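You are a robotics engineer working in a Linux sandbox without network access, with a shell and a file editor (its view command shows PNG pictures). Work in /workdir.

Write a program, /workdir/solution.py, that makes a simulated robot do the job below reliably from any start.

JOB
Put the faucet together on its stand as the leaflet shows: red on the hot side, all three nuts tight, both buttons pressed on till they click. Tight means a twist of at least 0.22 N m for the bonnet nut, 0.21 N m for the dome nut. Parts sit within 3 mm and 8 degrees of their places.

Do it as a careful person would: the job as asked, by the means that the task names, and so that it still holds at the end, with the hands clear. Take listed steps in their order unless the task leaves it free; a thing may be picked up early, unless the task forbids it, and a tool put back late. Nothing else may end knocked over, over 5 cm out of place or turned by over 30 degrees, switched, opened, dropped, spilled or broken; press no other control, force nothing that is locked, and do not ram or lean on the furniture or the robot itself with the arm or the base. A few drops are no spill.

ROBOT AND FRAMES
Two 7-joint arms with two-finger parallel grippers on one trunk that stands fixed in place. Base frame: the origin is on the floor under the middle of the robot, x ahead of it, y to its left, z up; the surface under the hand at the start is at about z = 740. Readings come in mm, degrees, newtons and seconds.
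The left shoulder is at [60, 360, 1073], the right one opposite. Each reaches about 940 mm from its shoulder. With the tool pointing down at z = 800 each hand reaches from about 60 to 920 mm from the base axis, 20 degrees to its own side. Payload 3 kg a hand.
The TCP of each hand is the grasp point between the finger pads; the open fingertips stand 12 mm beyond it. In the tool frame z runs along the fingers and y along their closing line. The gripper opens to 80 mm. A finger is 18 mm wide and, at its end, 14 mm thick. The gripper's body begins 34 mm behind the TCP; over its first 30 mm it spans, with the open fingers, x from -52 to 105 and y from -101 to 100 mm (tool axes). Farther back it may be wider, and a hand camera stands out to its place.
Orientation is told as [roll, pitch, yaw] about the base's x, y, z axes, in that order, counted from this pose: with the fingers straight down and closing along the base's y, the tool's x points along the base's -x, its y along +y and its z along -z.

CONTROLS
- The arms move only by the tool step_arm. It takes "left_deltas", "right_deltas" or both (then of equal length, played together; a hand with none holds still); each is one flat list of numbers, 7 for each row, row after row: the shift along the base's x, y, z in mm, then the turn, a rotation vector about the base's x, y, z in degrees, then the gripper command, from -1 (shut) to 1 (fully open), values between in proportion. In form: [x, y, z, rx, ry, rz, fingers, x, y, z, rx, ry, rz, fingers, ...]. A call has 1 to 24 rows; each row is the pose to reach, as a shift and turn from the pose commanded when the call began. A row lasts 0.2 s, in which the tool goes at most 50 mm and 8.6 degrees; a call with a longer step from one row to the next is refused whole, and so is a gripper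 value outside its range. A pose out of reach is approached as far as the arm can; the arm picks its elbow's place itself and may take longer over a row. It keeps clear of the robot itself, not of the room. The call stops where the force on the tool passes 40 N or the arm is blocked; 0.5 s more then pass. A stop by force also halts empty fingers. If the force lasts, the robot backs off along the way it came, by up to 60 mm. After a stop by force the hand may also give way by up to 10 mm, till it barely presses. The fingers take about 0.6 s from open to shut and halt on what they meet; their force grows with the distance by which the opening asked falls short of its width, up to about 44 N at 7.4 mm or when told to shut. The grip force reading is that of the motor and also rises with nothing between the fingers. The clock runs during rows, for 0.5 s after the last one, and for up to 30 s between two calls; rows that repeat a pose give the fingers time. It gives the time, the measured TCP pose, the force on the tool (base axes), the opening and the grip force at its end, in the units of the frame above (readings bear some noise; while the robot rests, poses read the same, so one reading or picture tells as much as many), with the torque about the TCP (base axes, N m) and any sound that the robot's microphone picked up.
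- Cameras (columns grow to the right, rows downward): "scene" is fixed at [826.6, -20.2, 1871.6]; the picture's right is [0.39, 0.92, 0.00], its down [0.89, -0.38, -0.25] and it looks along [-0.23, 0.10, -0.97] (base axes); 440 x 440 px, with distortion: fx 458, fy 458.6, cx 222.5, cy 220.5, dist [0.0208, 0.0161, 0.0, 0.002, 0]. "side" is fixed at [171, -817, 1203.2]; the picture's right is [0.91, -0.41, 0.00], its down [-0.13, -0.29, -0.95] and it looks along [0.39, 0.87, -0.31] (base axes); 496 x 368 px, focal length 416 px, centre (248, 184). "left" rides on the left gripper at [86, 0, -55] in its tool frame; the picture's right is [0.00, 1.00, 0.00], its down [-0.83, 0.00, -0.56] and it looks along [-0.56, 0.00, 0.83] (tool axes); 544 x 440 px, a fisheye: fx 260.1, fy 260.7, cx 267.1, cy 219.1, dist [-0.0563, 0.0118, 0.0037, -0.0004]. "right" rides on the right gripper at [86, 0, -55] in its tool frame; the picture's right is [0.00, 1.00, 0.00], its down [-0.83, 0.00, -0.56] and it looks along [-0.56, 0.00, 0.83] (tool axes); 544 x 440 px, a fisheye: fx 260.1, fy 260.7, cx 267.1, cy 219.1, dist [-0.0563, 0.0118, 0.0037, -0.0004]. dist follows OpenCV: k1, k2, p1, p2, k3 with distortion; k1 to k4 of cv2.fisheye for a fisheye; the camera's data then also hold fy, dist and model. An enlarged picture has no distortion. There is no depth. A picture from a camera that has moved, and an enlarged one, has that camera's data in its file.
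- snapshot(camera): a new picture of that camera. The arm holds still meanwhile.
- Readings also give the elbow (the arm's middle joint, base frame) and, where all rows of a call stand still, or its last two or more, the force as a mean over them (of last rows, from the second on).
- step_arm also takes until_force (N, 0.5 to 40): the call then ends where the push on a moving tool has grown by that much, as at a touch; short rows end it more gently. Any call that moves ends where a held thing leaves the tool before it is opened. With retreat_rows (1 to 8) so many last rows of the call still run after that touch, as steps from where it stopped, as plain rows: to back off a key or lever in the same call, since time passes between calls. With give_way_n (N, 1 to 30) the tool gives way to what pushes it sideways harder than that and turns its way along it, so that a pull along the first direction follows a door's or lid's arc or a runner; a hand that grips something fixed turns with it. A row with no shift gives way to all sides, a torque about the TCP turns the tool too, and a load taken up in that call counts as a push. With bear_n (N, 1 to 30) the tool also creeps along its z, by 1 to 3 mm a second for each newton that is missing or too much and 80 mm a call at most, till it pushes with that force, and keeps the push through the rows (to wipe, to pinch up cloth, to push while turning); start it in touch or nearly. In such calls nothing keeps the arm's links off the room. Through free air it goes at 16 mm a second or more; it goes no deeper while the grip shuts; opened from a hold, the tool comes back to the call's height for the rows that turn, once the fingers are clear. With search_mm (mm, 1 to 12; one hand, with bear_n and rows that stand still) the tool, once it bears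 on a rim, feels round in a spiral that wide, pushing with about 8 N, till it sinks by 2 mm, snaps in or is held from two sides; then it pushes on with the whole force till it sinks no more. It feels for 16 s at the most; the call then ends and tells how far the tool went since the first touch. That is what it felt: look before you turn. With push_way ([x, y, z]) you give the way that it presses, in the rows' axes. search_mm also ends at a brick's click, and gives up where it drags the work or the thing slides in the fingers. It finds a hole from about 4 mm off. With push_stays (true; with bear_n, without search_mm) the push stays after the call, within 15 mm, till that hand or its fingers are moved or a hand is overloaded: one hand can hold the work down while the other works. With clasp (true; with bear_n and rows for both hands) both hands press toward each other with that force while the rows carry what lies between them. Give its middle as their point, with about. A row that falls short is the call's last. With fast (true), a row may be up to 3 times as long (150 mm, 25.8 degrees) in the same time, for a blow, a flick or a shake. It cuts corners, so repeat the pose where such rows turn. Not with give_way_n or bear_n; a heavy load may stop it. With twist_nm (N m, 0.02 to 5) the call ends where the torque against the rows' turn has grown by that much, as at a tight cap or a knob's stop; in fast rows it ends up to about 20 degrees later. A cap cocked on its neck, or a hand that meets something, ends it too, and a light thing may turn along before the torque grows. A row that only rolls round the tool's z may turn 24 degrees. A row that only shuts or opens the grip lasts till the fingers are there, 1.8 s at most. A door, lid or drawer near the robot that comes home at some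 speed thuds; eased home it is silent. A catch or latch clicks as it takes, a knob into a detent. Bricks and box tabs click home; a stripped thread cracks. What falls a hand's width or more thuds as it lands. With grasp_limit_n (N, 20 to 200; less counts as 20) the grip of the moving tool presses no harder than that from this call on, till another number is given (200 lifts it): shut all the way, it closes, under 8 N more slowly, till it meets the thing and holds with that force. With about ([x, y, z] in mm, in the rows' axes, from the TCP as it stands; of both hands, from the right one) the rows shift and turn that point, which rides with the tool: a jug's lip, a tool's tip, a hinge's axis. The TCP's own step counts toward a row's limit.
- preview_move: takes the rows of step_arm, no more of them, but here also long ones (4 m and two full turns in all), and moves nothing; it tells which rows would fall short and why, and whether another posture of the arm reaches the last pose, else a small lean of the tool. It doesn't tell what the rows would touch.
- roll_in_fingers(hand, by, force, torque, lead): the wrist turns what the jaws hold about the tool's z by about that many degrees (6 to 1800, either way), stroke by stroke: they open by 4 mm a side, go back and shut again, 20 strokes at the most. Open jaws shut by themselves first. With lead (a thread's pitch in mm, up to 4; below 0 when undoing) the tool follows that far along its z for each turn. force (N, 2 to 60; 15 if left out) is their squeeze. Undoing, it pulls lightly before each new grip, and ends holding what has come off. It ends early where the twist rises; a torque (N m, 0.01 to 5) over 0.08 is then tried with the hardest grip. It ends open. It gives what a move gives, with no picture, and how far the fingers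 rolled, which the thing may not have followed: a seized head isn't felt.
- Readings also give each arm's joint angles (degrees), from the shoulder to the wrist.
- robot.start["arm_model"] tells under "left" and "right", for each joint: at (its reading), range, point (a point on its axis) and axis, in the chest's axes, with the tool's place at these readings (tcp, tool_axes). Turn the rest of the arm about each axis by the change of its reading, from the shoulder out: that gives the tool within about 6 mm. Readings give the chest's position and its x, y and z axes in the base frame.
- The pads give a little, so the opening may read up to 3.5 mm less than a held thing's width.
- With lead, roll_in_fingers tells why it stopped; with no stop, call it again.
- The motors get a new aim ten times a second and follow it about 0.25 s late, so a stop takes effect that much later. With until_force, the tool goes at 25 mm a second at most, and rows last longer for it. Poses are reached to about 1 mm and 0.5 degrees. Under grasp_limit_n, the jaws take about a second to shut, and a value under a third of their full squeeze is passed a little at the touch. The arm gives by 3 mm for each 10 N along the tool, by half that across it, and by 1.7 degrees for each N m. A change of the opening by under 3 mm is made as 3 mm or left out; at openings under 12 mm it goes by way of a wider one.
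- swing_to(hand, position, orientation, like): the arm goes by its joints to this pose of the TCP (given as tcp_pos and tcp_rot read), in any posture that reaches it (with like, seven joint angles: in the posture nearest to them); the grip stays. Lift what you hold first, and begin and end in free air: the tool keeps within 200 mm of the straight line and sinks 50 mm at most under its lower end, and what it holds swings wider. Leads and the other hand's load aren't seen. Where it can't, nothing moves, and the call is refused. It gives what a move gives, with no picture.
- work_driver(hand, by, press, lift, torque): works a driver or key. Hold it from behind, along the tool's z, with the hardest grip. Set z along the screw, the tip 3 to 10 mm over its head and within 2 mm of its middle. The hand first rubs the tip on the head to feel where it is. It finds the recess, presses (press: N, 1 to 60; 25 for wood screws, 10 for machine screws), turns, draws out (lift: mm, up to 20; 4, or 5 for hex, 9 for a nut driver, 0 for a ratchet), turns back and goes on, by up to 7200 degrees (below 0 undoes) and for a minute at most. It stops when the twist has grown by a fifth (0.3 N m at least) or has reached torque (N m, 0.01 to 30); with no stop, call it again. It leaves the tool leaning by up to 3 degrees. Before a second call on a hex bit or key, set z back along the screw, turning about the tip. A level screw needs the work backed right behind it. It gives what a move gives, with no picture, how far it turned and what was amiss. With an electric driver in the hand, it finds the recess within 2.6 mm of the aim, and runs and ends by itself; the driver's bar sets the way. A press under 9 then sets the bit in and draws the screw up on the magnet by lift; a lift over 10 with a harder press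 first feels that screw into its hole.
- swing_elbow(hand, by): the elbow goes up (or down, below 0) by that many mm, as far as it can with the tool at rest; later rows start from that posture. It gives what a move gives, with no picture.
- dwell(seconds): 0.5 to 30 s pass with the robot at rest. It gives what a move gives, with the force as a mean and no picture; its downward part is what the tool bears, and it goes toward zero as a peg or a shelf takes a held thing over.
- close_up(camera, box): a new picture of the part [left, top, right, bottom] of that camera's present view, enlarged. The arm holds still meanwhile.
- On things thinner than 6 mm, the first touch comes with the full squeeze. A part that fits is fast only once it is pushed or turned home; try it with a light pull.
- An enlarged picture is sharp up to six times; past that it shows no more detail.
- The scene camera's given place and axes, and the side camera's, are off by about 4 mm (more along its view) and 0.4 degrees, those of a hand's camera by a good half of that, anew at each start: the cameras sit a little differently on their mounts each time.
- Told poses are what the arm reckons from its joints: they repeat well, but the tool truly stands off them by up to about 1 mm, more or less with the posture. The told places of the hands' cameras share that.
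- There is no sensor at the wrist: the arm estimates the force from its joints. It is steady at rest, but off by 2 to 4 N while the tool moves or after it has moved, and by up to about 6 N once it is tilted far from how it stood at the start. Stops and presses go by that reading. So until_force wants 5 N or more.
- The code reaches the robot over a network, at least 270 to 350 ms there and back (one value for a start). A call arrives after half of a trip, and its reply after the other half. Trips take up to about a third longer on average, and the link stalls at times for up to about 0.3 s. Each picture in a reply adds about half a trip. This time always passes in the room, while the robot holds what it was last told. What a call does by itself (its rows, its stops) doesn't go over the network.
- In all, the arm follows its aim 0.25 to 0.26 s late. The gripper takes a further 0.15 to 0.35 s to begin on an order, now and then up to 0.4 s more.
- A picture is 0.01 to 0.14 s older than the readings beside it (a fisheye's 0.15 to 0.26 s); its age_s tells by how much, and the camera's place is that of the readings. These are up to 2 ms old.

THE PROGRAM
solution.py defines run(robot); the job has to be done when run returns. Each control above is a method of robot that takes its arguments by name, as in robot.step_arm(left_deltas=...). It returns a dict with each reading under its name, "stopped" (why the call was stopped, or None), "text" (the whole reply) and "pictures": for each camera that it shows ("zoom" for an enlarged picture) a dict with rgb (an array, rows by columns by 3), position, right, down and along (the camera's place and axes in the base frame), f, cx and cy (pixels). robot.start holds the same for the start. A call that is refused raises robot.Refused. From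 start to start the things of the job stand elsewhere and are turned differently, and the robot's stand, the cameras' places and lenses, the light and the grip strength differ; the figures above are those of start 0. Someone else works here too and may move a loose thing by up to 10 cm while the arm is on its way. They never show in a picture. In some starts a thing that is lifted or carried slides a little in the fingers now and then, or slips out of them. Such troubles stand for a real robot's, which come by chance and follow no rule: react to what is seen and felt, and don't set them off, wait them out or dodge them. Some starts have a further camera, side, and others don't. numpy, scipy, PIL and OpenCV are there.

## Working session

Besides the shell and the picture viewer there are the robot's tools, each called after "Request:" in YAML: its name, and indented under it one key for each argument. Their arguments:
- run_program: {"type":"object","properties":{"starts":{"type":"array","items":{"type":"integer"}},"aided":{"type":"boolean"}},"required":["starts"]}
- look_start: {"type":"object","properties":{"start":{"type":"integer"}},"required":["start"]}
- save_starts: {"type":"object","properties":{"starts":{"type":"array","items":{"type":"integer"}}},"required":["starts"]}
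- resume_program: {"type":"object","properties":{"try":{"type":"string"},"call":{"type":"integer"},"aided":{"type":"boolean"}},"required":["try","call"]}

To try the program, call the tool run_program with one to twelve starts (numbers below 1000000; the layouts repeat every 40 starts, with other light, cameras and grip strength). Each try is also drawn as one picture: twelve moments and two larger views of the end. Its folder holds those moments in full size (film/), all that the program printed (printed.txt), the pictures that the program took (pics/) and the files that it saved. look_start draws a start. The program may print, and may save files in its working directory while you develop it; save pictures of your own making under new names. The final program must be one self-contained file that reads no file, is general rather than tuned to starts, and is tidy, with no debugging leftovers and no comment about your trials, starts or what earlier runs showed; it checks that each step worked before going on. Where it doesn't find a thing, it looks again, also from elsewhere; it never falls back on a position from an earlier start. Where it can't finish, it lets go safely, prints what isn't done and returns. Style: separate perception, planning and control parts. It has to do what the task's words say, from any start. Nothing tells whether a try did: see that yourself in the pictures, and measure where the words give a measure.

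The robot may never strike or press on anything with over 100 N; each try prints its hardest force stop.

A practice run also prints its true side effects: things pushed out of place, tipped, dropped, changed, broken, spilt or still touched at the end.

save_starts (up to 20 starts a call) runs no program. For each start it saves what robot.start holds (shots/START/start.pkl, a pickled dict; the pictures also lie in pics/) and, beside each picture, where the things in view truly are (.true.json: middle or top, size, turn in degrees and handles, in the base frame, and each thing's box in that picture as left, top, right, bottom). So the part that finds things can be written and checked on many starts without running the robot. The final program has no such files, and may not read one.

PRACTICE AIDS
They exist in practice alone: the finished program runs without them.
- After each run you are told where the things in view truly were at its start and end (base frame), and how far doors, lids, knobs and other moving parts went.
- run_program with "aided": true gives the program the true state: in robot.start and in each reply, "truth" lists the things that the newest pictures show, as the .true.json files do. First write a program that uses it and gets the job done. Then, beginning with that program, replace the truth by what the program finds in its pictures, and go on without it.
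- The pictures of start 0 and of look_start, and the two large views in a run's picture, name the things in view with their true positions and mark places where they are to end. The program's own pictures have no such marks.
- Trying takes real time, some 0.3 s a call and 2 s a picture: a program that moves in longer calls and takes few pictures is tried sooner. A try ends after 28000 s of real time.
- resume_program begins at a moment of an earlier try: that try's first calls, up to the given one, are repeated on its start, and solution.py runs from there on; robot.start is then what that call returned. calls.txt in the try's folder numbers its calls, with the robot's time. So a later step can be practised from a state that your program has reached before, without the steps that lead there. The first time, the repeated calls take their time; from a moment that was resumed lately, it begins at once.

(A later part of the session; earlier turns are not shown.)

Request:
run_program:
  starts: [100,103,105,111,112,113,116]

```text
start 100: the program ran to its end; ended at 2359 s after 1433 calls; force stops 1, the hardest at 40 N; side effects: none; picture: runs/075_start100/film.png
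truly, at the start (base frame, mm): deck gasket middle [754.0, 348.0, 759.0], turned -88.0 degrees; deck plate middle [646.0, 378.0, 747.0], turned -127.0 degrees; valve seat middle [526.0, 348.0, 745.0], turned 55.0 degrees; red cartridge middle [796.0, 103.0, 770.0], turned 128.0 degrees; trim sleeve middle [815.0, -230.0, 755.0], turned -78.0 degrees; faucet handle middle [818.0, -33.0, 752.0], turned 56.0 degrees; valve seat middle [447.0, 123.0, 745.0], turned 36.0 degrees; blue cartridge middle [535.0, 399.0, 770.0], turned 170.0 degrees; trim sleeve middle [812.0, -329.0, 755.0], turned 98.0 degrees; faucet handle middle [491.0, -51.0, 752.0], turned -90.0 degrees; faucet spout middle [630.0, -91.0, 753.0], turned -141.0 degrees; lift rod middle [702.0, -146.0, 810.0], turned -59.0 degrees; bonnet nut middle [533.0, 245.0, 748.0], turned 12.0 degrees; red index button middle [820.0, 37.0, 745.0], turned -41.0 degrees; bonnet nut middle [512.0, 21.0, 748.0], turned 26.0 degrees; blue index button middle [598.0, -289.0, 745.0], turned 31.0 degrees
truly, at the end (base frame, mm): deck gasket middle [629.0, 100.0, 791.0], turned -90.0 degrees; deck plate middle [629.0, 100.0, 800.0], turned -90.0 degrees; valve seat middle [625.0, 151.0, 799.0], turned 54.0 degrees; red cartridge middle [625.0, 150.0, 833.0], turned 129.0 degrees; trim sleeve middle [625.0, 49.0, 818.0], turned -48.0 degrees; faucet handle middle [625.0, 49.0, 845.0], turned 150.0 degrees; valve seat middle [625.0, 50.0, 799.0], turned 34.0 degrees; blue cartridge middle [625.0, 49.0, 833.0], turned 153.0 degrees; trim sleeve middle [626.0, 151.0, 818.0], turned 114.0 degrees; faucet handle middle [624.0, 151.0, 845.0], turned -60.0 degrees; faucet spout middle [582.0, 100.0, 839.0], turned -91.0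 degrees; lift rod middle [649.0, 99.0, 836.0], turned 60.0 degrees; bonnet nut middle [625.0, 151.0, 820.0], turned -30.0 degrees; red index button middle [625.0, 150.0, 864.0], turned -139.0 degrees; bonnet nut middle [625.0, 49.0, 819.0], turned 58.0 degrees; blue index button middle [625.0, 49.0, 864.0], turned 22.0 degrees
Done: the gasket.
Done: the deck plate.
Done: the valve seat on the hot side.
Done: the valve seat on the cold side.
Done: the cartridge on the hot side.
Done: the cartridge on the cold side.
Not sure that the bonnet nut on the hot side is tight: the fingers slip at 0.21 N m or a little more.
Done: the bonnet nut on the hot side.
Done: the bonnet nut on the cold side.
Done: the spout.
Done: the dome nut.
Done: the trim sleeve on the hot side.
Done: the trim sleeve on the cold side.
Done: the handle on the hot side.
Done: the handle on the cold side.
Done: the button on the hot side.
Trouble: the right arm was stopped: stopped in row 11 (right hand): the held thing left the tool; the commanded pose is now the measured one.
Trouble: the blue button has moved.
Trouble: the blue button has moved.
Done: the button on the cold side.
Done: the lift rod.
The faucet is put together.

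start 103: the program ran to its end; ended at 1939 s after 1219 calls; force stops 1, the hardest at 59 N; side effects: none; picture: runs/075_start103/film.png
truly, at the start (base frame, mm): deck gasket middle [720.0, 249.0, 759.0], turned -97.0 degrees; deck plate middle [867.0, 241.0, 760.0], turned -177.0 degrees; valve seat middle [523.0, -49.0, 745.0], turned -90.0 degrees; red cartridge middle [641.0, 219.0, 770.0], turned -79.0 degrees; trim sleeve middle [700.0, -376.0, 755.0], turned -68.0 degrees; faucet handle middle [409.0, -100.0, 752.0], turned 60.0 degrees; valve seat middle [593.0, 273.0, 745.0], turned 20.0 degrees; blue cartridge middle [845.0, 27.0, 770.0], turned -142.0 degrees; trim sleeve middle [789.0, -337.0, 755.0], turned 45.0 degrees; faucet handle middle [585.0, -195.0, 752.0], turned -82.0 degrees; faucet spout middle [730.0, 57.0, 755.0], turned -42.0 degrees; lift rod middle [770.0, -110.0, 810.0], turned -65.0 degrees; bonnet nut middle [505.0, 344.0, 748.0], turned 39.0 degrees; red index button middle [497.0, -271.0, 745.0], turned -74.0 degrees; bonnet nut middle [470.0, 105.0, 748.0], turned 26.0 degrees; blue index button middle [541.0, -323.0, 745.0], turned 47.0 degrees
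truly, at the end (base frame, mm): deck gasket middle [629.0, 1.0, 791.0], turned -90.0 degrees; deck plate middle [629.0, 0.0, 800.0], turned -90.0 degrees; valve seat middle [624.0, -52.0, 799.0], turned -45.0 degrees; red cartridge middle [626.0, 51.0, 833.0], turned -78.0 degrees; trim sleeve middle [626.0, 51.0, 818.0], turned -54.0 degrees; faucet handle middle [625.0, 51.0, 845.0], turned 104.0 degrees; valve seat middle [625.0, 52.0, 799.0], turned 23.0 degrees; blue cartridge middle [626.0, -51.0, 833.0], turned 93.0 degrees; trim sleeve middle [625.0, -52.0, 818.0], turned 90.0 degrees; faucet handle middle [625.0, -51.0, 845.0], turned -91.0 degrees; faucet spout middle [582.0, 0.0, 839.0], turned -91.0 degrees; lift rod middle [647.0, -1.0, 836.0], turned -156.0 degrees; bonnet nut middle [625.0, -51.0, 819.0], turned -12.0 degrees; red index button middle [626.0, 51.0, 864.0], turned -45.0 degrees; bonnet nut middle [625.0, 51.0, 820.0], turned -2.0 degrees; blue index button middle [626.0, -51.0, 864.0], turned 62.0 degrees
Done: the gasket.
Done: the deck plate.
Done: the valve seat on the hot side.
Done: the valve seat on the cold side.
Done: the cartridge on the hot side.
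Done: the cartridge on the cold side.
Done: the bonnet nut on the hot side.
Done: the bonnet nut on the cold side.
Done: the spout.
Done: the dome nut.
Done: the trim sleeve on the hot side.
Done: the trim sleeve on the cold side.
Done: the handle on the hot side.
Done: the handle on the cold side.
Done: the button on the hot side.
Done: the button on the cold side.
Trouble: the lift rod has moved.
Done: the lift rod.
The faucet is put together.

start 105: the program ran to its end; ended at 2038 s after 1259 calls; force stops 0; side effects: none; picture: runs/075_start105/film.png
truly, at the start (base frame, mm): deck gasket middle [712.0, 339.0, 759.0], turned -74.0 degrees; deck plate middle [753.0, 119.0, 750.0], turned -17.0 degrees; valve seat middle [627.0, 352.0, 745.0], turned -57.0 degrees; red cartridge middle [822.0, 244.0, 770.0], turned 65.0 degrees; trim sleeve middle [731.0, -12.0, 755.0], turned 120.0 degrees; faucet handle middle [706.0, -395.0, 752.0], turned 62.0 degrees; valve seat middle [555.0, 159.0, 745.0], turned 133.0 degrees; blue cartridge middle [728.0, 219.0, 770.0], turned 38.0 degrees; trim sleeve middle [949.0, -294.0, 755.0], turned 55.0 degrees; faucet handle middle [695.0, -297.0, 752.0], turned -148.0 degrees; faucet spout middle [767.0, -215.0, 753.0], turned -14.0 degrees; lift rod middle [803.0, -140.0, 810.0], turned -90.0 degrees; bonnet nut middle [563.0, 250.0, 748.0], turned 108.0 degrees; red index button middle [629.0, -195.0, 745.0], turned 61.0 degrees; bonnet nut middle [498.0, 147.0, 748.0], turned 59.0 degrees; blue index button middle [826.0, -25.0, 745.0], turned 87.0 degrees
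truly, at the end (base frame, mm): deck gasket middle [629.0, 51.0, 791.0], turned -90.0 degrees; deck plate middle [629.0, 49.0, 800.0], turned -90.0 degrees; valve seat middle [625.0, 102.0, 799.0], turned -68.0 degrees; red cartridge middle [626.0, 101.0, 833.0], turned 63.0 degrees; trim sleeve middle [625.0, -1.0, 818.0], turned 74.0 degrees; faucet handle middle [625.0, -2.0, 845.0], turned 105.0 degrees; valve seat middle [625.0, -1.0, 799.0], turned 35.0 degrees; blue cartridge middle [625.0, -1.0, 833.0], turned 10.0 degrees; trim sleeve middle [626.0, 100.0, 818.0], turned 145.0 degrees; faucet handle middle [625.0, 101.0, 845.0], turned -105.0 degrees; faucet spout middle [582.0, 50.0, 839.0], turned -91.0 degrees; lift rod middle [649.0, 48.0, 836.0], turned -150.0 degrees; bonnet nut middle [625.0, 101.0, 820.0], turned 71.0 degrees; red index button middle [626.0, 101.0, 864.0], turned 90.0 degrees; bonnet nut middle [625.0, -1.0, 820.0], turned 18.0 degrees; blue index button middle [625.0, -1.0, 864.0], turned 162.0 degrees
Done: the gasket.
Done: the deck plate.
Done: the valve seat on the hot side.
Trouble: the valve seat on the cold side does not go in.
Done: the valve seat on the cold side.
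Done: the cartridge on the hot side.
Done: the cartridge on the cold side.
Done: the bonnet nut on the hot side.
Done: the bonnet nut on the cold side.
Done: the spout.
Done: the dome nut.
Done: the trim sleeve on the hot side.
Done: the trim sleeve on the cold side.
Done: the handle on the hot side.
Done: the handle on the cold side.
Done: the button on the hot side.
Done: the button on the cold side.
Done: the lift rod.
The faucet is put together.

start 111: the program ran to its end; ended at 2291 s after 1325 calls; force stops 0; side effects: none; picture: runs/075_start111/film.png
truly, at the start (base frame, mm): deck gasket middle [739.0, 247.0, 759.0], turned -102.0 degrees; deck plate middle [873.0, 272.0, 758.0], turned -10.0 degrees; valve seat middle [922.0, 185.0, 745.0], turned -103.0 degrees; red cartridge middle [638.0, -81.0, 770.0], turned -47.0 degrees; trim sleeve middle [900.0, -232.0, 755.0], turned -91.0 degrees; faucet handle middle [492.0, -164.0, 752.0], turned 173.0 degrees; valve seat middle [678.0, 466.0, 745.0], turned 99.0 degrees; blue cartridge middle [566.0, 251.0, 770.0], turned 28.0 degrees; trim sleeve middle [755.0, -268.0, 755.0], turned -20.0 degrees; faucet handle middle [595.0, -144.0, 752.0], turned 150.0 degrees; faucet spout middle [845.0, 25.0, 753.0], turned -70.0 degrees; lift rod middle [914.0, -112.0, 810.0], turned -92.0 degrees; bonnet nut middle [640.0, 119.0, 748.0], turned 53.0 degrees; red index button middle [580.0, 15.0, 745.0], turned -56.0 degrees; bonnet nut middle [521.0, 121.0, 748.0], turned -96.0 degrees; blue index button middle [817.0, -220.0, 745.0], turned 2.0 degrees
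truly, at the end (base frame, mm): deck gasket middle [729.0, 51.0, 791.0], turned -90.0 degrees; deck plate middle [728.0, 50.0, 800.0], turned -90.0 degrees; valve seat middle [724.0, -1.0, 799.0], turned -72.0 degrees; red cartridge middle [725.0, 101.0, 833.0], turned -30.0 degrees; trim sleeve middle [726.0, 101.0, 818.0], turned 31.0 degrees; faucet handle middle [726.0, 100.0, 845.0], turned -150.0 degrees; valve seat middle [724.0, 101.0, 799.0], turned 93.0 degrees; blue cartridge middle [726.0, -1.0, 833.0], turned 25.0 degrees; trim sleeve middle [726.0, -2.0, 818.0], turned 10.0 degrees; faucet handle middle [725.0, -1.0, 845.0], turned 135.0 degrees; faucet spout middle [682.0, 50.0, 839.0], turned -91.0 degrees; lift rod middle [746.0, 50.0, 836.0], turned -114.0 degrees; bonnet nut middle [725.0, -1.0, 819.0], turned 116.0 degrees; red index button middle [725.0, 101.0, 864.0], turned -116.0 degrees; bonnet nut middle [725.0, 101.0, 820.0], turned -128.0 degrees; blue index button middle [726.0, -1.0, 864.0], turned 170.0 degrees
Done: the gasket.
Trouble: the deck plate is not where it was.
Done: the deck plate.
Done: the valve seat on the hot side.
Done: the valve seat on the cold side.
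Trouble: the fingers met something beside the spout.
Done: the cartridge on the hot side.
Done: the cartridge on the cold side.
Done: the bonnet nut on the hot side.
Done: the bonnet nut on the cold side.
Done: the spout.
Done: the dome nut.
Done: the trim sleeve on the hot side.
Done: the trim sleeve on the cold side.
Done: the handle on the hot side.
Done: the handle on the cold side.
Done: the button on the hot side.
Trouble: the right arm was stopped: stopped in row 2 (right hand): the held thing left the tool; the commanded pose is now the measured one.
Done: the button on the cold side.
Done: the lift rod.
The faucet is put together.

start 112: the program ran to its end; ended at 2630 s after 1467 calls; force stops 0; side effects: none; picture: runs/075_start112/film.png
truly, at the start (base frame, mm): deck gasket middle [660.0, 202.0, 759.0], turned -77.0 degrees; deck plate middle [759.0, 26.0, 750.0], turned -14.0 degrees; valve seat middle [776.0, 320.0, 745.0], turned -60.0 degrees; red cartridge middle [566.0, -212.0, 770.0], turned 52.0 degrees; trim sleeve middle [492.0, -395.0, 755.0], turned 139.0 degrees; faucet handle middle [509.0, -101.0, 752.0], turned 106.0 degrees; valve seat middle [471.0, 64.0, 745.0], turned -87.0 degrees; blue cartridge middle [511.0, -8.0, 770.0], turned 47.0 degrees; trim sleeve middle [866.0, -388.0, 755.0], turned -40.0 degrees; faucet handle middle [669.0, -476.0, 752.0], turned 32.0 degrees; faucet spout middle [735.0, -82.0, 757.0], turned 14.0 degrees; lift rod middle [797.0, -242.0, 810.0], turned -73.0 degrees; bonnet nut middle [505.0, 115.0, 748.0], turned 141.0 degrees; red index button middle [754.0, -85.0, 746.0], turned -75.0 degrees; bonnet nut middle [812.0, 107.0, 748.0], turned 25.0 degrees; blue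 index button middle [429.0, -178.0, 745.0], turned -67.0 degrees
truly, at the end (base frame, mm): deck gasket middle [629.0, -51.0, 791.0], turned -90.0 degrees; deck plate middle [629.0, -50.0, 800.0], turned -90.0 degrees; valve seat middle [624.0, -101.0, 799.0], turned -90.0 degrees; red cartridge middle [626.0, 1.0, 833.0], turned 77.0 degrees; trim sleeve middle [626.0, -101.0, 818.0], turned -177.0 degrees; faucet handle middle [625.0, 1.0, 845.0], turned -179.0 degrees; valve seat middle [625.0, 1.0, 799.0], turned -99.0 degrees; blue cartridge middle [626.0, -101.0, 833.0], turned 48.0 degrees; trim sleeve middle [626.0, 2.0, 818.0], turned 5.0 degrees; faucet handle middle [626.0, -101.0, 845.0], turned 54.0 degrees; faucet spout middle [582.0, -49.0, 839.0], turned -92.0 degrees; lift rod middle [649.0, -51.0, 836.0], turned -67.0 degrees; bonnet nut middle [625.0, 1.0, 820.0], turned 119.0 degrees; red index button middle [626.0, 1.0, 864.0], turned -135.0 degrees; bonnet nut middle [625.0, -101.0, 820.0], turned -28.0 degrees; blue index button middle [626.0, -101.0, 864.0], turned -54.0 degrees
Trouble: the left arm was stopped: stopped in row 6 (left hand): the held thing left the tool; the commanded pose is now the measured one.
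Trouble: the fingers met something beside the gasket.
Trouble: the gasket has moved.
Done: the gasket.
Done: the deck plate.
Done: the valve seat on the hot side.
Trouble: the valve seat is not where it was.
Done: the valve seat on the cold side.
Trouble: the spout is not where it was.
Done: the cartridge on the hot side.
Done: the cartridge on the cold side.
Done: the bonnet nut on the hot side.
Done: the bonnet nut on the cold side.
Trouble: the spout has moved.
Trouble: the spout has moved.
Done: the spout.
Done: the dome nut.
Done: the trim sleeve on the hot side.
Done: the trim sleeve on the cold side.
Done: the handle on the hot side.
Done: the handle on the cold side.
Done: the button on the hot side.
Done: the button on the cold side.
Done: the lift rod.
The faucet is put together.

start 113: the program ran to its end; ended at 3492 s after 1573 calls; force stops 0; side effects: none; picture: runs/075_start113/film.png
truly, at the start (base frame, mm): deck gasket middle [762.0, 253.0, 759.0], turned -114.0 degrees; deck plate middle [561.0, 155.0, 747.0], turned -77.0 degrees; valve seat middle [840.0, 44.0, 745.0], turned 24.0 degrees; red cartridge middle [741.0, 97.0, 770.0], turned -14.0 degrees; trim sleeve middle [512.0, 25.0, 755.0], turned -167.0 degrees; faucet handle middle [686.0, -264.0, 752.0], turned -174.0 degrees; valve seat middle [646.0, 223.0, 745.0], turned 107.0 degrees; blue cartridge middle [654.0, 371.0, 770.0], turned 177.0 degrees; trim sleeve middle [876.0, -194.0, 755.0], turned -94.0 degrees; faucet handle middle [623.0, -374.0, 752.0], turned 11.0 degrees; faucet spout middle [476.0, -174.0, 753.0], turned -153.0 degrees; lift rod middle [782.0, -157.0, 810.0], turned -73.0 degrees; bonnet nut middle [665.0, 281.0, 748.0],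 turned 92.0 degrees; red index button middle [855.0, -342.0, 745.0], turned -18.0 degrees; bonnet nut middle [789.0, 393.0, 748.0], turned 175.0 degrees; blue index button middle [577.0, -66.0, 745.0], turned -113.0 degrees
truly, at the end (base frame, mm): deck gasket middle [679.0, 50.0, 791.0], turned -90.0 degrees; deck plate middle [679.0, 49.0, 800.0], turned -90.0 degrees; valve seat middle [674.0, -1.0, 799.0], turned -68.0 degrees; red cartridge middle [675.0, 101.0, 833.0], turned -72.0 degrees; trim sleeve middle [675.0, 100.0, 818.0], turned -138.0 degrees; faucet handle middle [686.0, -264.0, 752.0], turned -174.0 degrees; valve seat middle [674.0, 101.0, 799.0], turned 105.0 degrees; blue cartridge middle [676.0, -1.0, 833.0], turned 129.0 degrees; trim sleeve middle [4.0, 185.0, 68.0], turned -142.0 degrees; faucet handle middle [623.0, -374.0, 752.0], turned 11.0 degrees; faucet spout middle [632.0, 51.0, 839.0], turned -92.0 degrees; lift rod middle [782.0, -157.0, 810.0], turned -73.0 degrees; bonnet nut middle [675.0, 101.0, 820.0], turned 53.0 degrees; red index button middle [409.0, 0.0, 745.0], turned 104.0 degrees; bonnet nut middle [675.0, -1.0, 820.0], turned 117.0 degrees; blue index button middle [577.0, -66.0, 745.0], turned -113.0 degrees
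Done: the gasket.
Done: the deck plate.
Done: the valve seat on the hot side.
Done: the valve seat on the cold side.
Trouble: the right arm was stopped: stopped in row 15 (right hand): the held thing left the tool; the commanded pose is now the measured one.
Done: the cartridge on the hot side.
Done: the cartridge on the cold side.
Done: the bonnet nut on the hot side.
Done: the bonnet nut on the cold side.
Done: the spout.
Done: the dome nut.
Done: the trim sleeve on the hot side.
Trouble: no hand can take the trim sleeve.
Trouble: no hand can take the trim sleeve.
Trouble: the trim sleeve has moved.
Trouble: the trim sleeve has moved.
Trouble: the trim sleeve is not where it was.
Trouble: no hand can take the trim sleeve.
Trouble: no hand can take the trim sleeve.
Trouble: the trim sleeve is not where it was.
Trouble: the trim sleeve has moved.
Trouble: no hand can take the trim sleeve.
Trouble: no hand can take the trim sleeve.
Trouble: no hand can take the trim sleeve.
Trouble: no hand can take the trim sleeve.
Trouble: the trim sleeve is not where it was.
Trouble: the trim sleeve is not where it was.
Trouble: no hand can take the trim sleeve.
Giving up: 16 tries were not enough.
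Not done: the trim sleeve on the cold side, the handle on the hot side, the handle on the cold side, the button on the hot side, the button on the cold side, the lift rod

start 116: the program ran to its end; ended at 2219 s after 1281 calls; force stops 0; side effects: none; picture: runs/075_start116/film.png
truly, at the start (base frame, mm): deck gasket middle [715.0, 323.0, 759.0], turned -108.0 degrees; deck plate middle [814.0, 258.0, 765.0], turned -102.0 degrees; valve seat middle [567.0, 387.0, 745.0], turned -20.0 degrees; red cartridge middle [799.0, -68.0, 770.0], turned 142.0 degrees; trim sleeve middle [813.0, 28.0, 755.0], turned -5.0 degrees; faucet handle middle [632.0, -295.0, 752.0], turned 13.0 degrees; valve seat middle [712.0, 165.0, 745.0], turned -92.0 degrees; blue cartridge middle [565.0, 285.0, 770.0], turned 2.0 degrees; trim sleeve middle [775.0, -290.0, 755.0], turned -46.0 degrees; faucet handle middle [533.0, -359.0, 752.0], turned 40.0 degrees; faucet spout middle [739.0, 55.0, 761.0], turned 163.0 degrees; lift rod middle [788.0, -165.0, 810.0], turned -99.0 degrees; bonnet nut middle [468.0, 10.0, 748.0], turned 19.0 degrees; red index button middle [843.0, -188.0, 745.0], turned 72.0 degrees; bonnet nut middle [503.0, 385.0, 748.0], turned 115.0 degrees; blue index button middle [502.0, -62.0, 745.0], turned -43.0 degrees
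truly, at the end (base frame, mm): deck gasket middle [628.0, 0.0, 791.0], turned -90.0 degrees; deck plate middle [628.0, 0.0, 800.0], turned -90.0 degrees; valve seat middle [624.0, 51.0, 799.0], turned -31.0 degrees; red cartridge middle [626.0, 51.0, 833.0], turned 168.0 degrees; trim sleeve middle [625.0, 50.0, 818.0], turned -110.0 degrees; faucet handle middle [626.0, 51.0, 845.0], turned 44.0 degrees; valve seat middle [624.0, -51.0, 799.0], turned -72.0 degrees; blue cartridge middle [626.0, -51.0, 833.0], turned -33.0 degrees; trim sleeve middle [626.0, -52.0, 818.0], turned -1.0 degrees; faucet handle middle [626.0, -51.0, 845.0], turned 66.0 degrees; faucet spout middle [582.0, 0.0, 839.0], turned -90.0 degrees; lift rod middle [649.0, 1.0, 836.0], turned -158.0 degrees; bonnet nut middle [625.0, 51.0, 819.0], turned 9.0 degrees; red index button middle [626.0, 51.0, 864.0], turned 144.0 degrees; bonnet nut middle [625.0, -51.0, 820.0], turned 87.0 degrees; blue index button middle [626.0, -51.0, 864.0], turned -13.0 degrees
Done: the gasket.
Done: the deck plate.
Done: the valve seat on the hot side.
Done: the valve seat on the cold side.
Trouble: the left arm was stopped: stopped in row 4 (left hand): the held thing left the tool; the commanded pose is now the measured one.
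Done: the cartridge on the hot side.
Done: the cartridge on the cold side.
Done: the bonnet nut on the hot side.
Trouble: the left arm was stopped: stopped in row 1 (left hand): the held thing left the tool; the commanded pose is now the measured one.
Trouble: the left arm was stopped: stopped in row 9 (left hand): the held thing left the tool; the commanded pose is now the measured one.
Done: the bonnet nut on the cold side.
Trouble: the spout has moved.
Done: the spout.
Done: the dome nut.
Done: the trim sleeve on the hot side.
Done: the trim sleeve on the cold side.
Done: the handle on the hot side.
Done: the handle on the cold side.
Done: the button on the hot side.
Done: the button on the cold side.
Done: the lift rod.
The faucet is put together.
```

```bash
cd /workdir; cmp solution.py /tmp/final_v3.py && echo same; for d in runs/075*; do echo "== $d $(wc -l < $d/calls.txt) calls"; grep -v "^Done" $d/printed.txt | cut -c1-140; done
```

```text
same
== runs/075_start100 1432 calls
Not sure that the bonnet nut on the hot side is tight: the fingers slip at 0.21 N m or a little more.
Trouble: the right arm was stopped: stopped in row 11 (right hand): the held thing left the tool; the commanded pose is now the measured one
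Trouble: the blue button has moved.
Trouble: the blue button has moved.
The faucet is put together.
== runs/075_start103 1219 calls
Trouble: the lift rod has moved.
The faucet is put together.
== runs/075_start105 1259 calls
Trouble: the valve seat on the cold side does not go in.
The faucet is put together.
== runs/075_start111 1325 calls
Trouble: the deck plate is not where it was.
Trouble: the fingers met something beside the spout.
Trouble: the right arm was stopped: stopped in row 2 (right hand): the held thing left the tool; the commanded pose is now the measured one.
The faucet is put together.
== runs/075_start112 1463 calls
Trouble: the left arm was stopped: stopped in row 6 (left hand): the held thing left the tool; the commanded pose is now the measured one.
Trouble: the fingers met something beside the gasket.
Trouble: the gasket has moved.
Trouble: the valve seat is not where it was.
Trouble: the spout is not where it was.
Trouble: the spout has moved.
Trouble: the spout has moved.
The faucet is put together.
== runs/075_start113 1571 calls
Trouble: the right arm was stopped: stopped in row 15 (right hand): the held thing left the tool; the commanded pose is now the measured one
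Trouble: no hand can take the trim sleeve.
Trouble: no hand can take the trim sleeve.
Trouble: the trim sleeve has moved.
Trouble: the trim sleeve has moved.
Trouble: the trim sleeve is not where it was.
Trouble: no hand can take the trim sleeve.
Trouble: no hand can take the trim sleeve.
Trouble: the trim sleeve is not where it was.
Trouble: the trim sleeve has moved.
Trouble: no hand can take the trim sleeve.
Trouble: no hand can take the trim sleeve.
Trouble: no hand can take the trim sleeve.
Trouble: no hand can take the trim sleeve.
Trouble: the trim sleeve is not where it was.
Trouble: the trim sleeve is not where it was.
Trouble: no hand can take the trim sleeve.
Giving up: 16 tries were not enough.
Not done: the trim sleeve on the cold side, the handle on the hot side, the handle on the cold side, the button on the hot side, the button 
== runs/075_start116 1281 calls
Trouble: the left arm was stopped: stopped in row 4 (left hand): the held thing left the tool; the commanded pose is now the measured one.
Trouble: the left arm was stopped: stopped in row 1 (left hand): the held thing left the tool; the commanded pose is now the measured one.
Trouble: the left arm was stopped: stopped in row 9 (left hand): the held thing left the tool; the commanded pose is now the measured one.
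Trouble: the spout has moved.
The faucet is put together.
```

```bash
cd /workdir; cmp solution.py runs/075_start100/solution.py && echo "solution.py = the file of the last batch"; grep -n "log(\|save(" solution.py | cut -c1-160; ls runs/075_start100/film | tr '\n' ' '; python - <<'E'
import glob, cv2, numpy as np
tiles = []
for d in sorted(glob.glob('/workdir/runs/075_start*')):
    im = cv2.imread(d + '/film.png'); h = im.shape[0]
    im = im[int(h * 0.55):]
    im = cv2.resize(im, (900, int(900 * im.shape[0] / im.shape[1])), interpolation=cv2.INTER_AREA)
    cv2.putText(im, d[-3:], (8, 34), 0, 1.1, (0, 255, 255), 3); tiles.append(im)
tiles.append(tiles[0] * 0)
H = min(t.shape[0] for t in tiles)
cv2.imwrite('/tmp/ends.png', np.vstack([np.hstack([t[:H] for t in tiles[i:i + 2]]) for i in range(0, 8, 2)]))
E
```

```text
solution.py = the file of the last batch
498:        return ramp(cv2.morphologyEx(np.log(self.smooth[..., 0] + 8), cv2.MORPH_TOPHAT, element), 0.05, 0.25)
503:        r, g, b = np.log((self.blurred(1.2) + 8) / (self.camera.table_colour + 8)).T
00_0s.png 01_45s.png 02_127s.png 03_225s.png 04_350s.png 05_556s.png 06_803s.png 07_990s.png 08_1220s.png 09_1587s.png 10_1953s.png 11_2359s.png 
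```

View /tmp/ends.png

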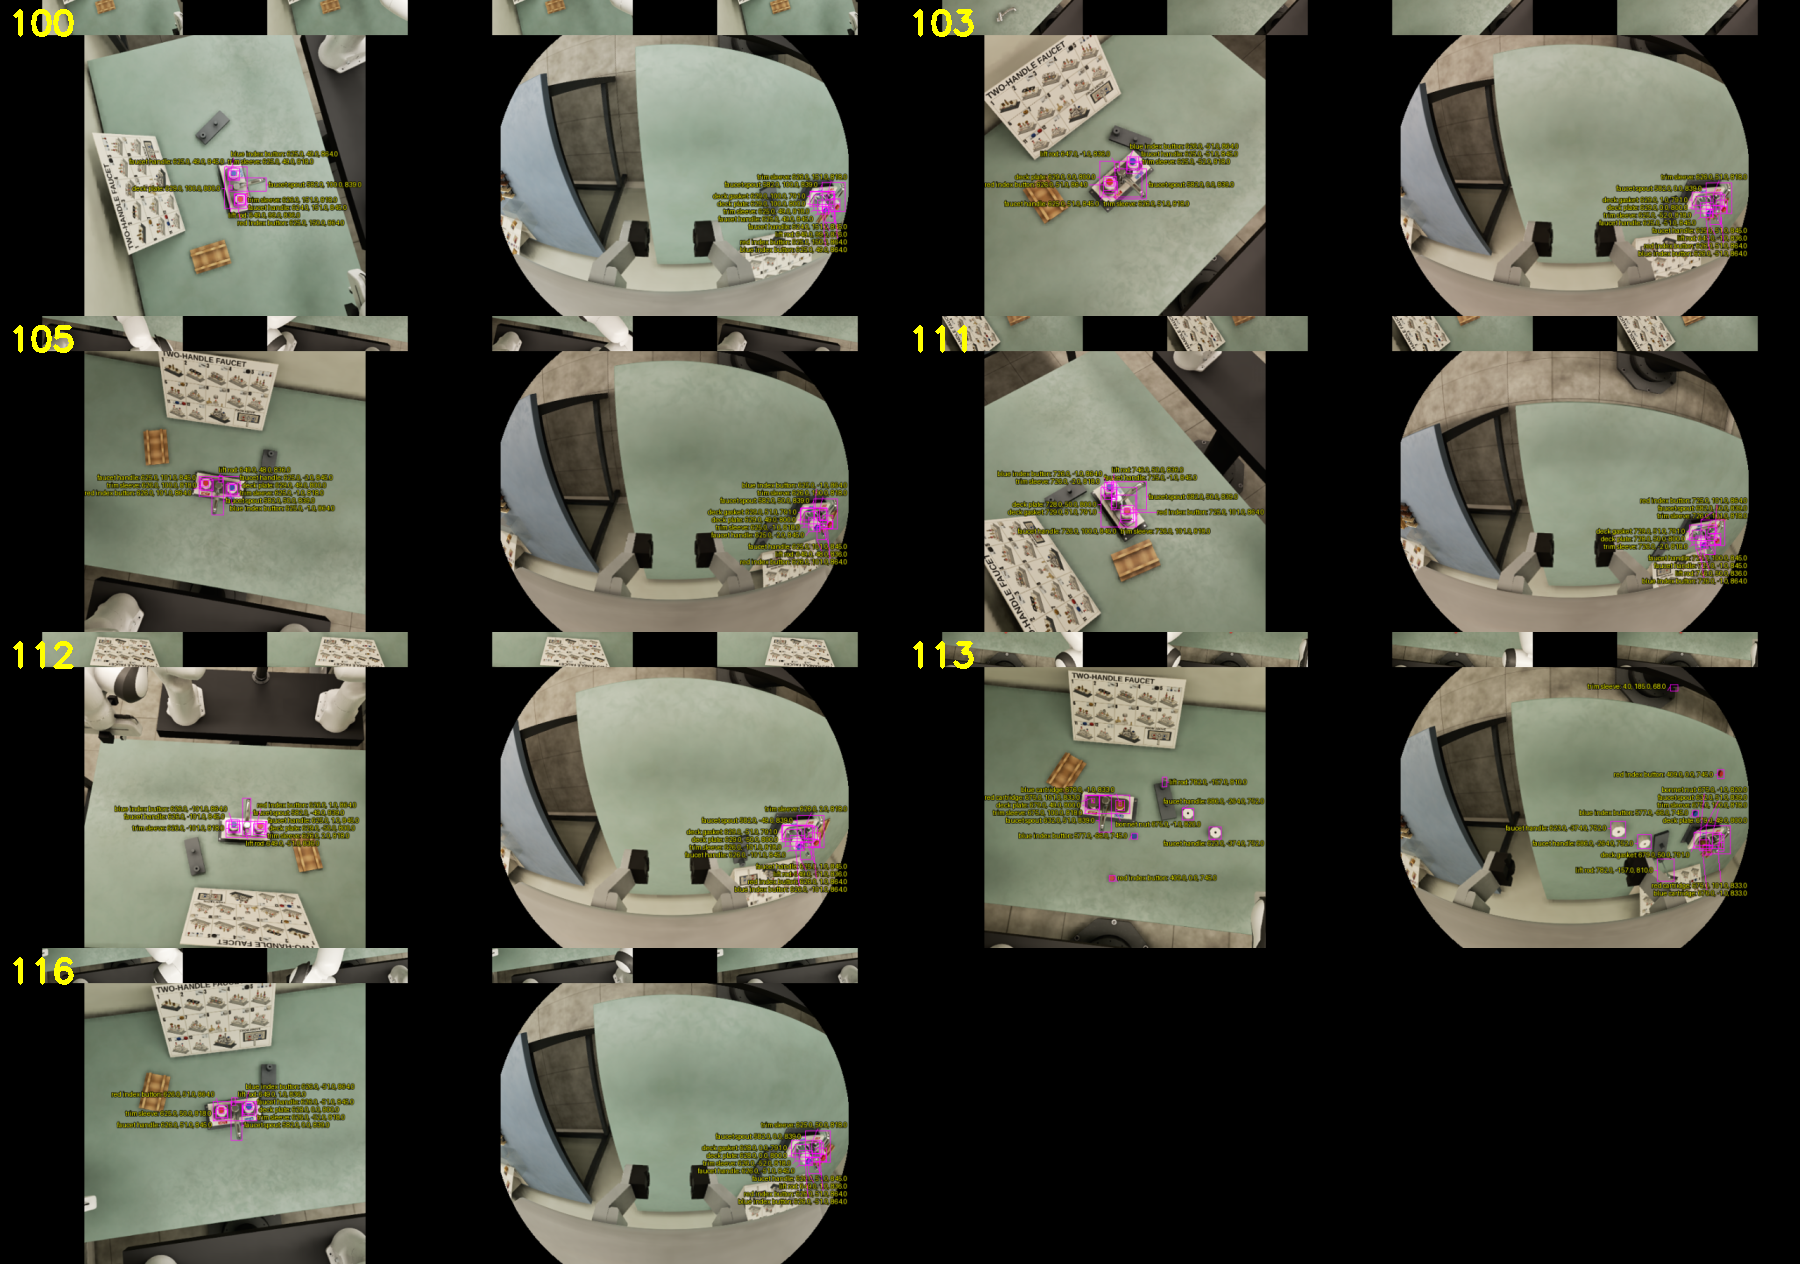

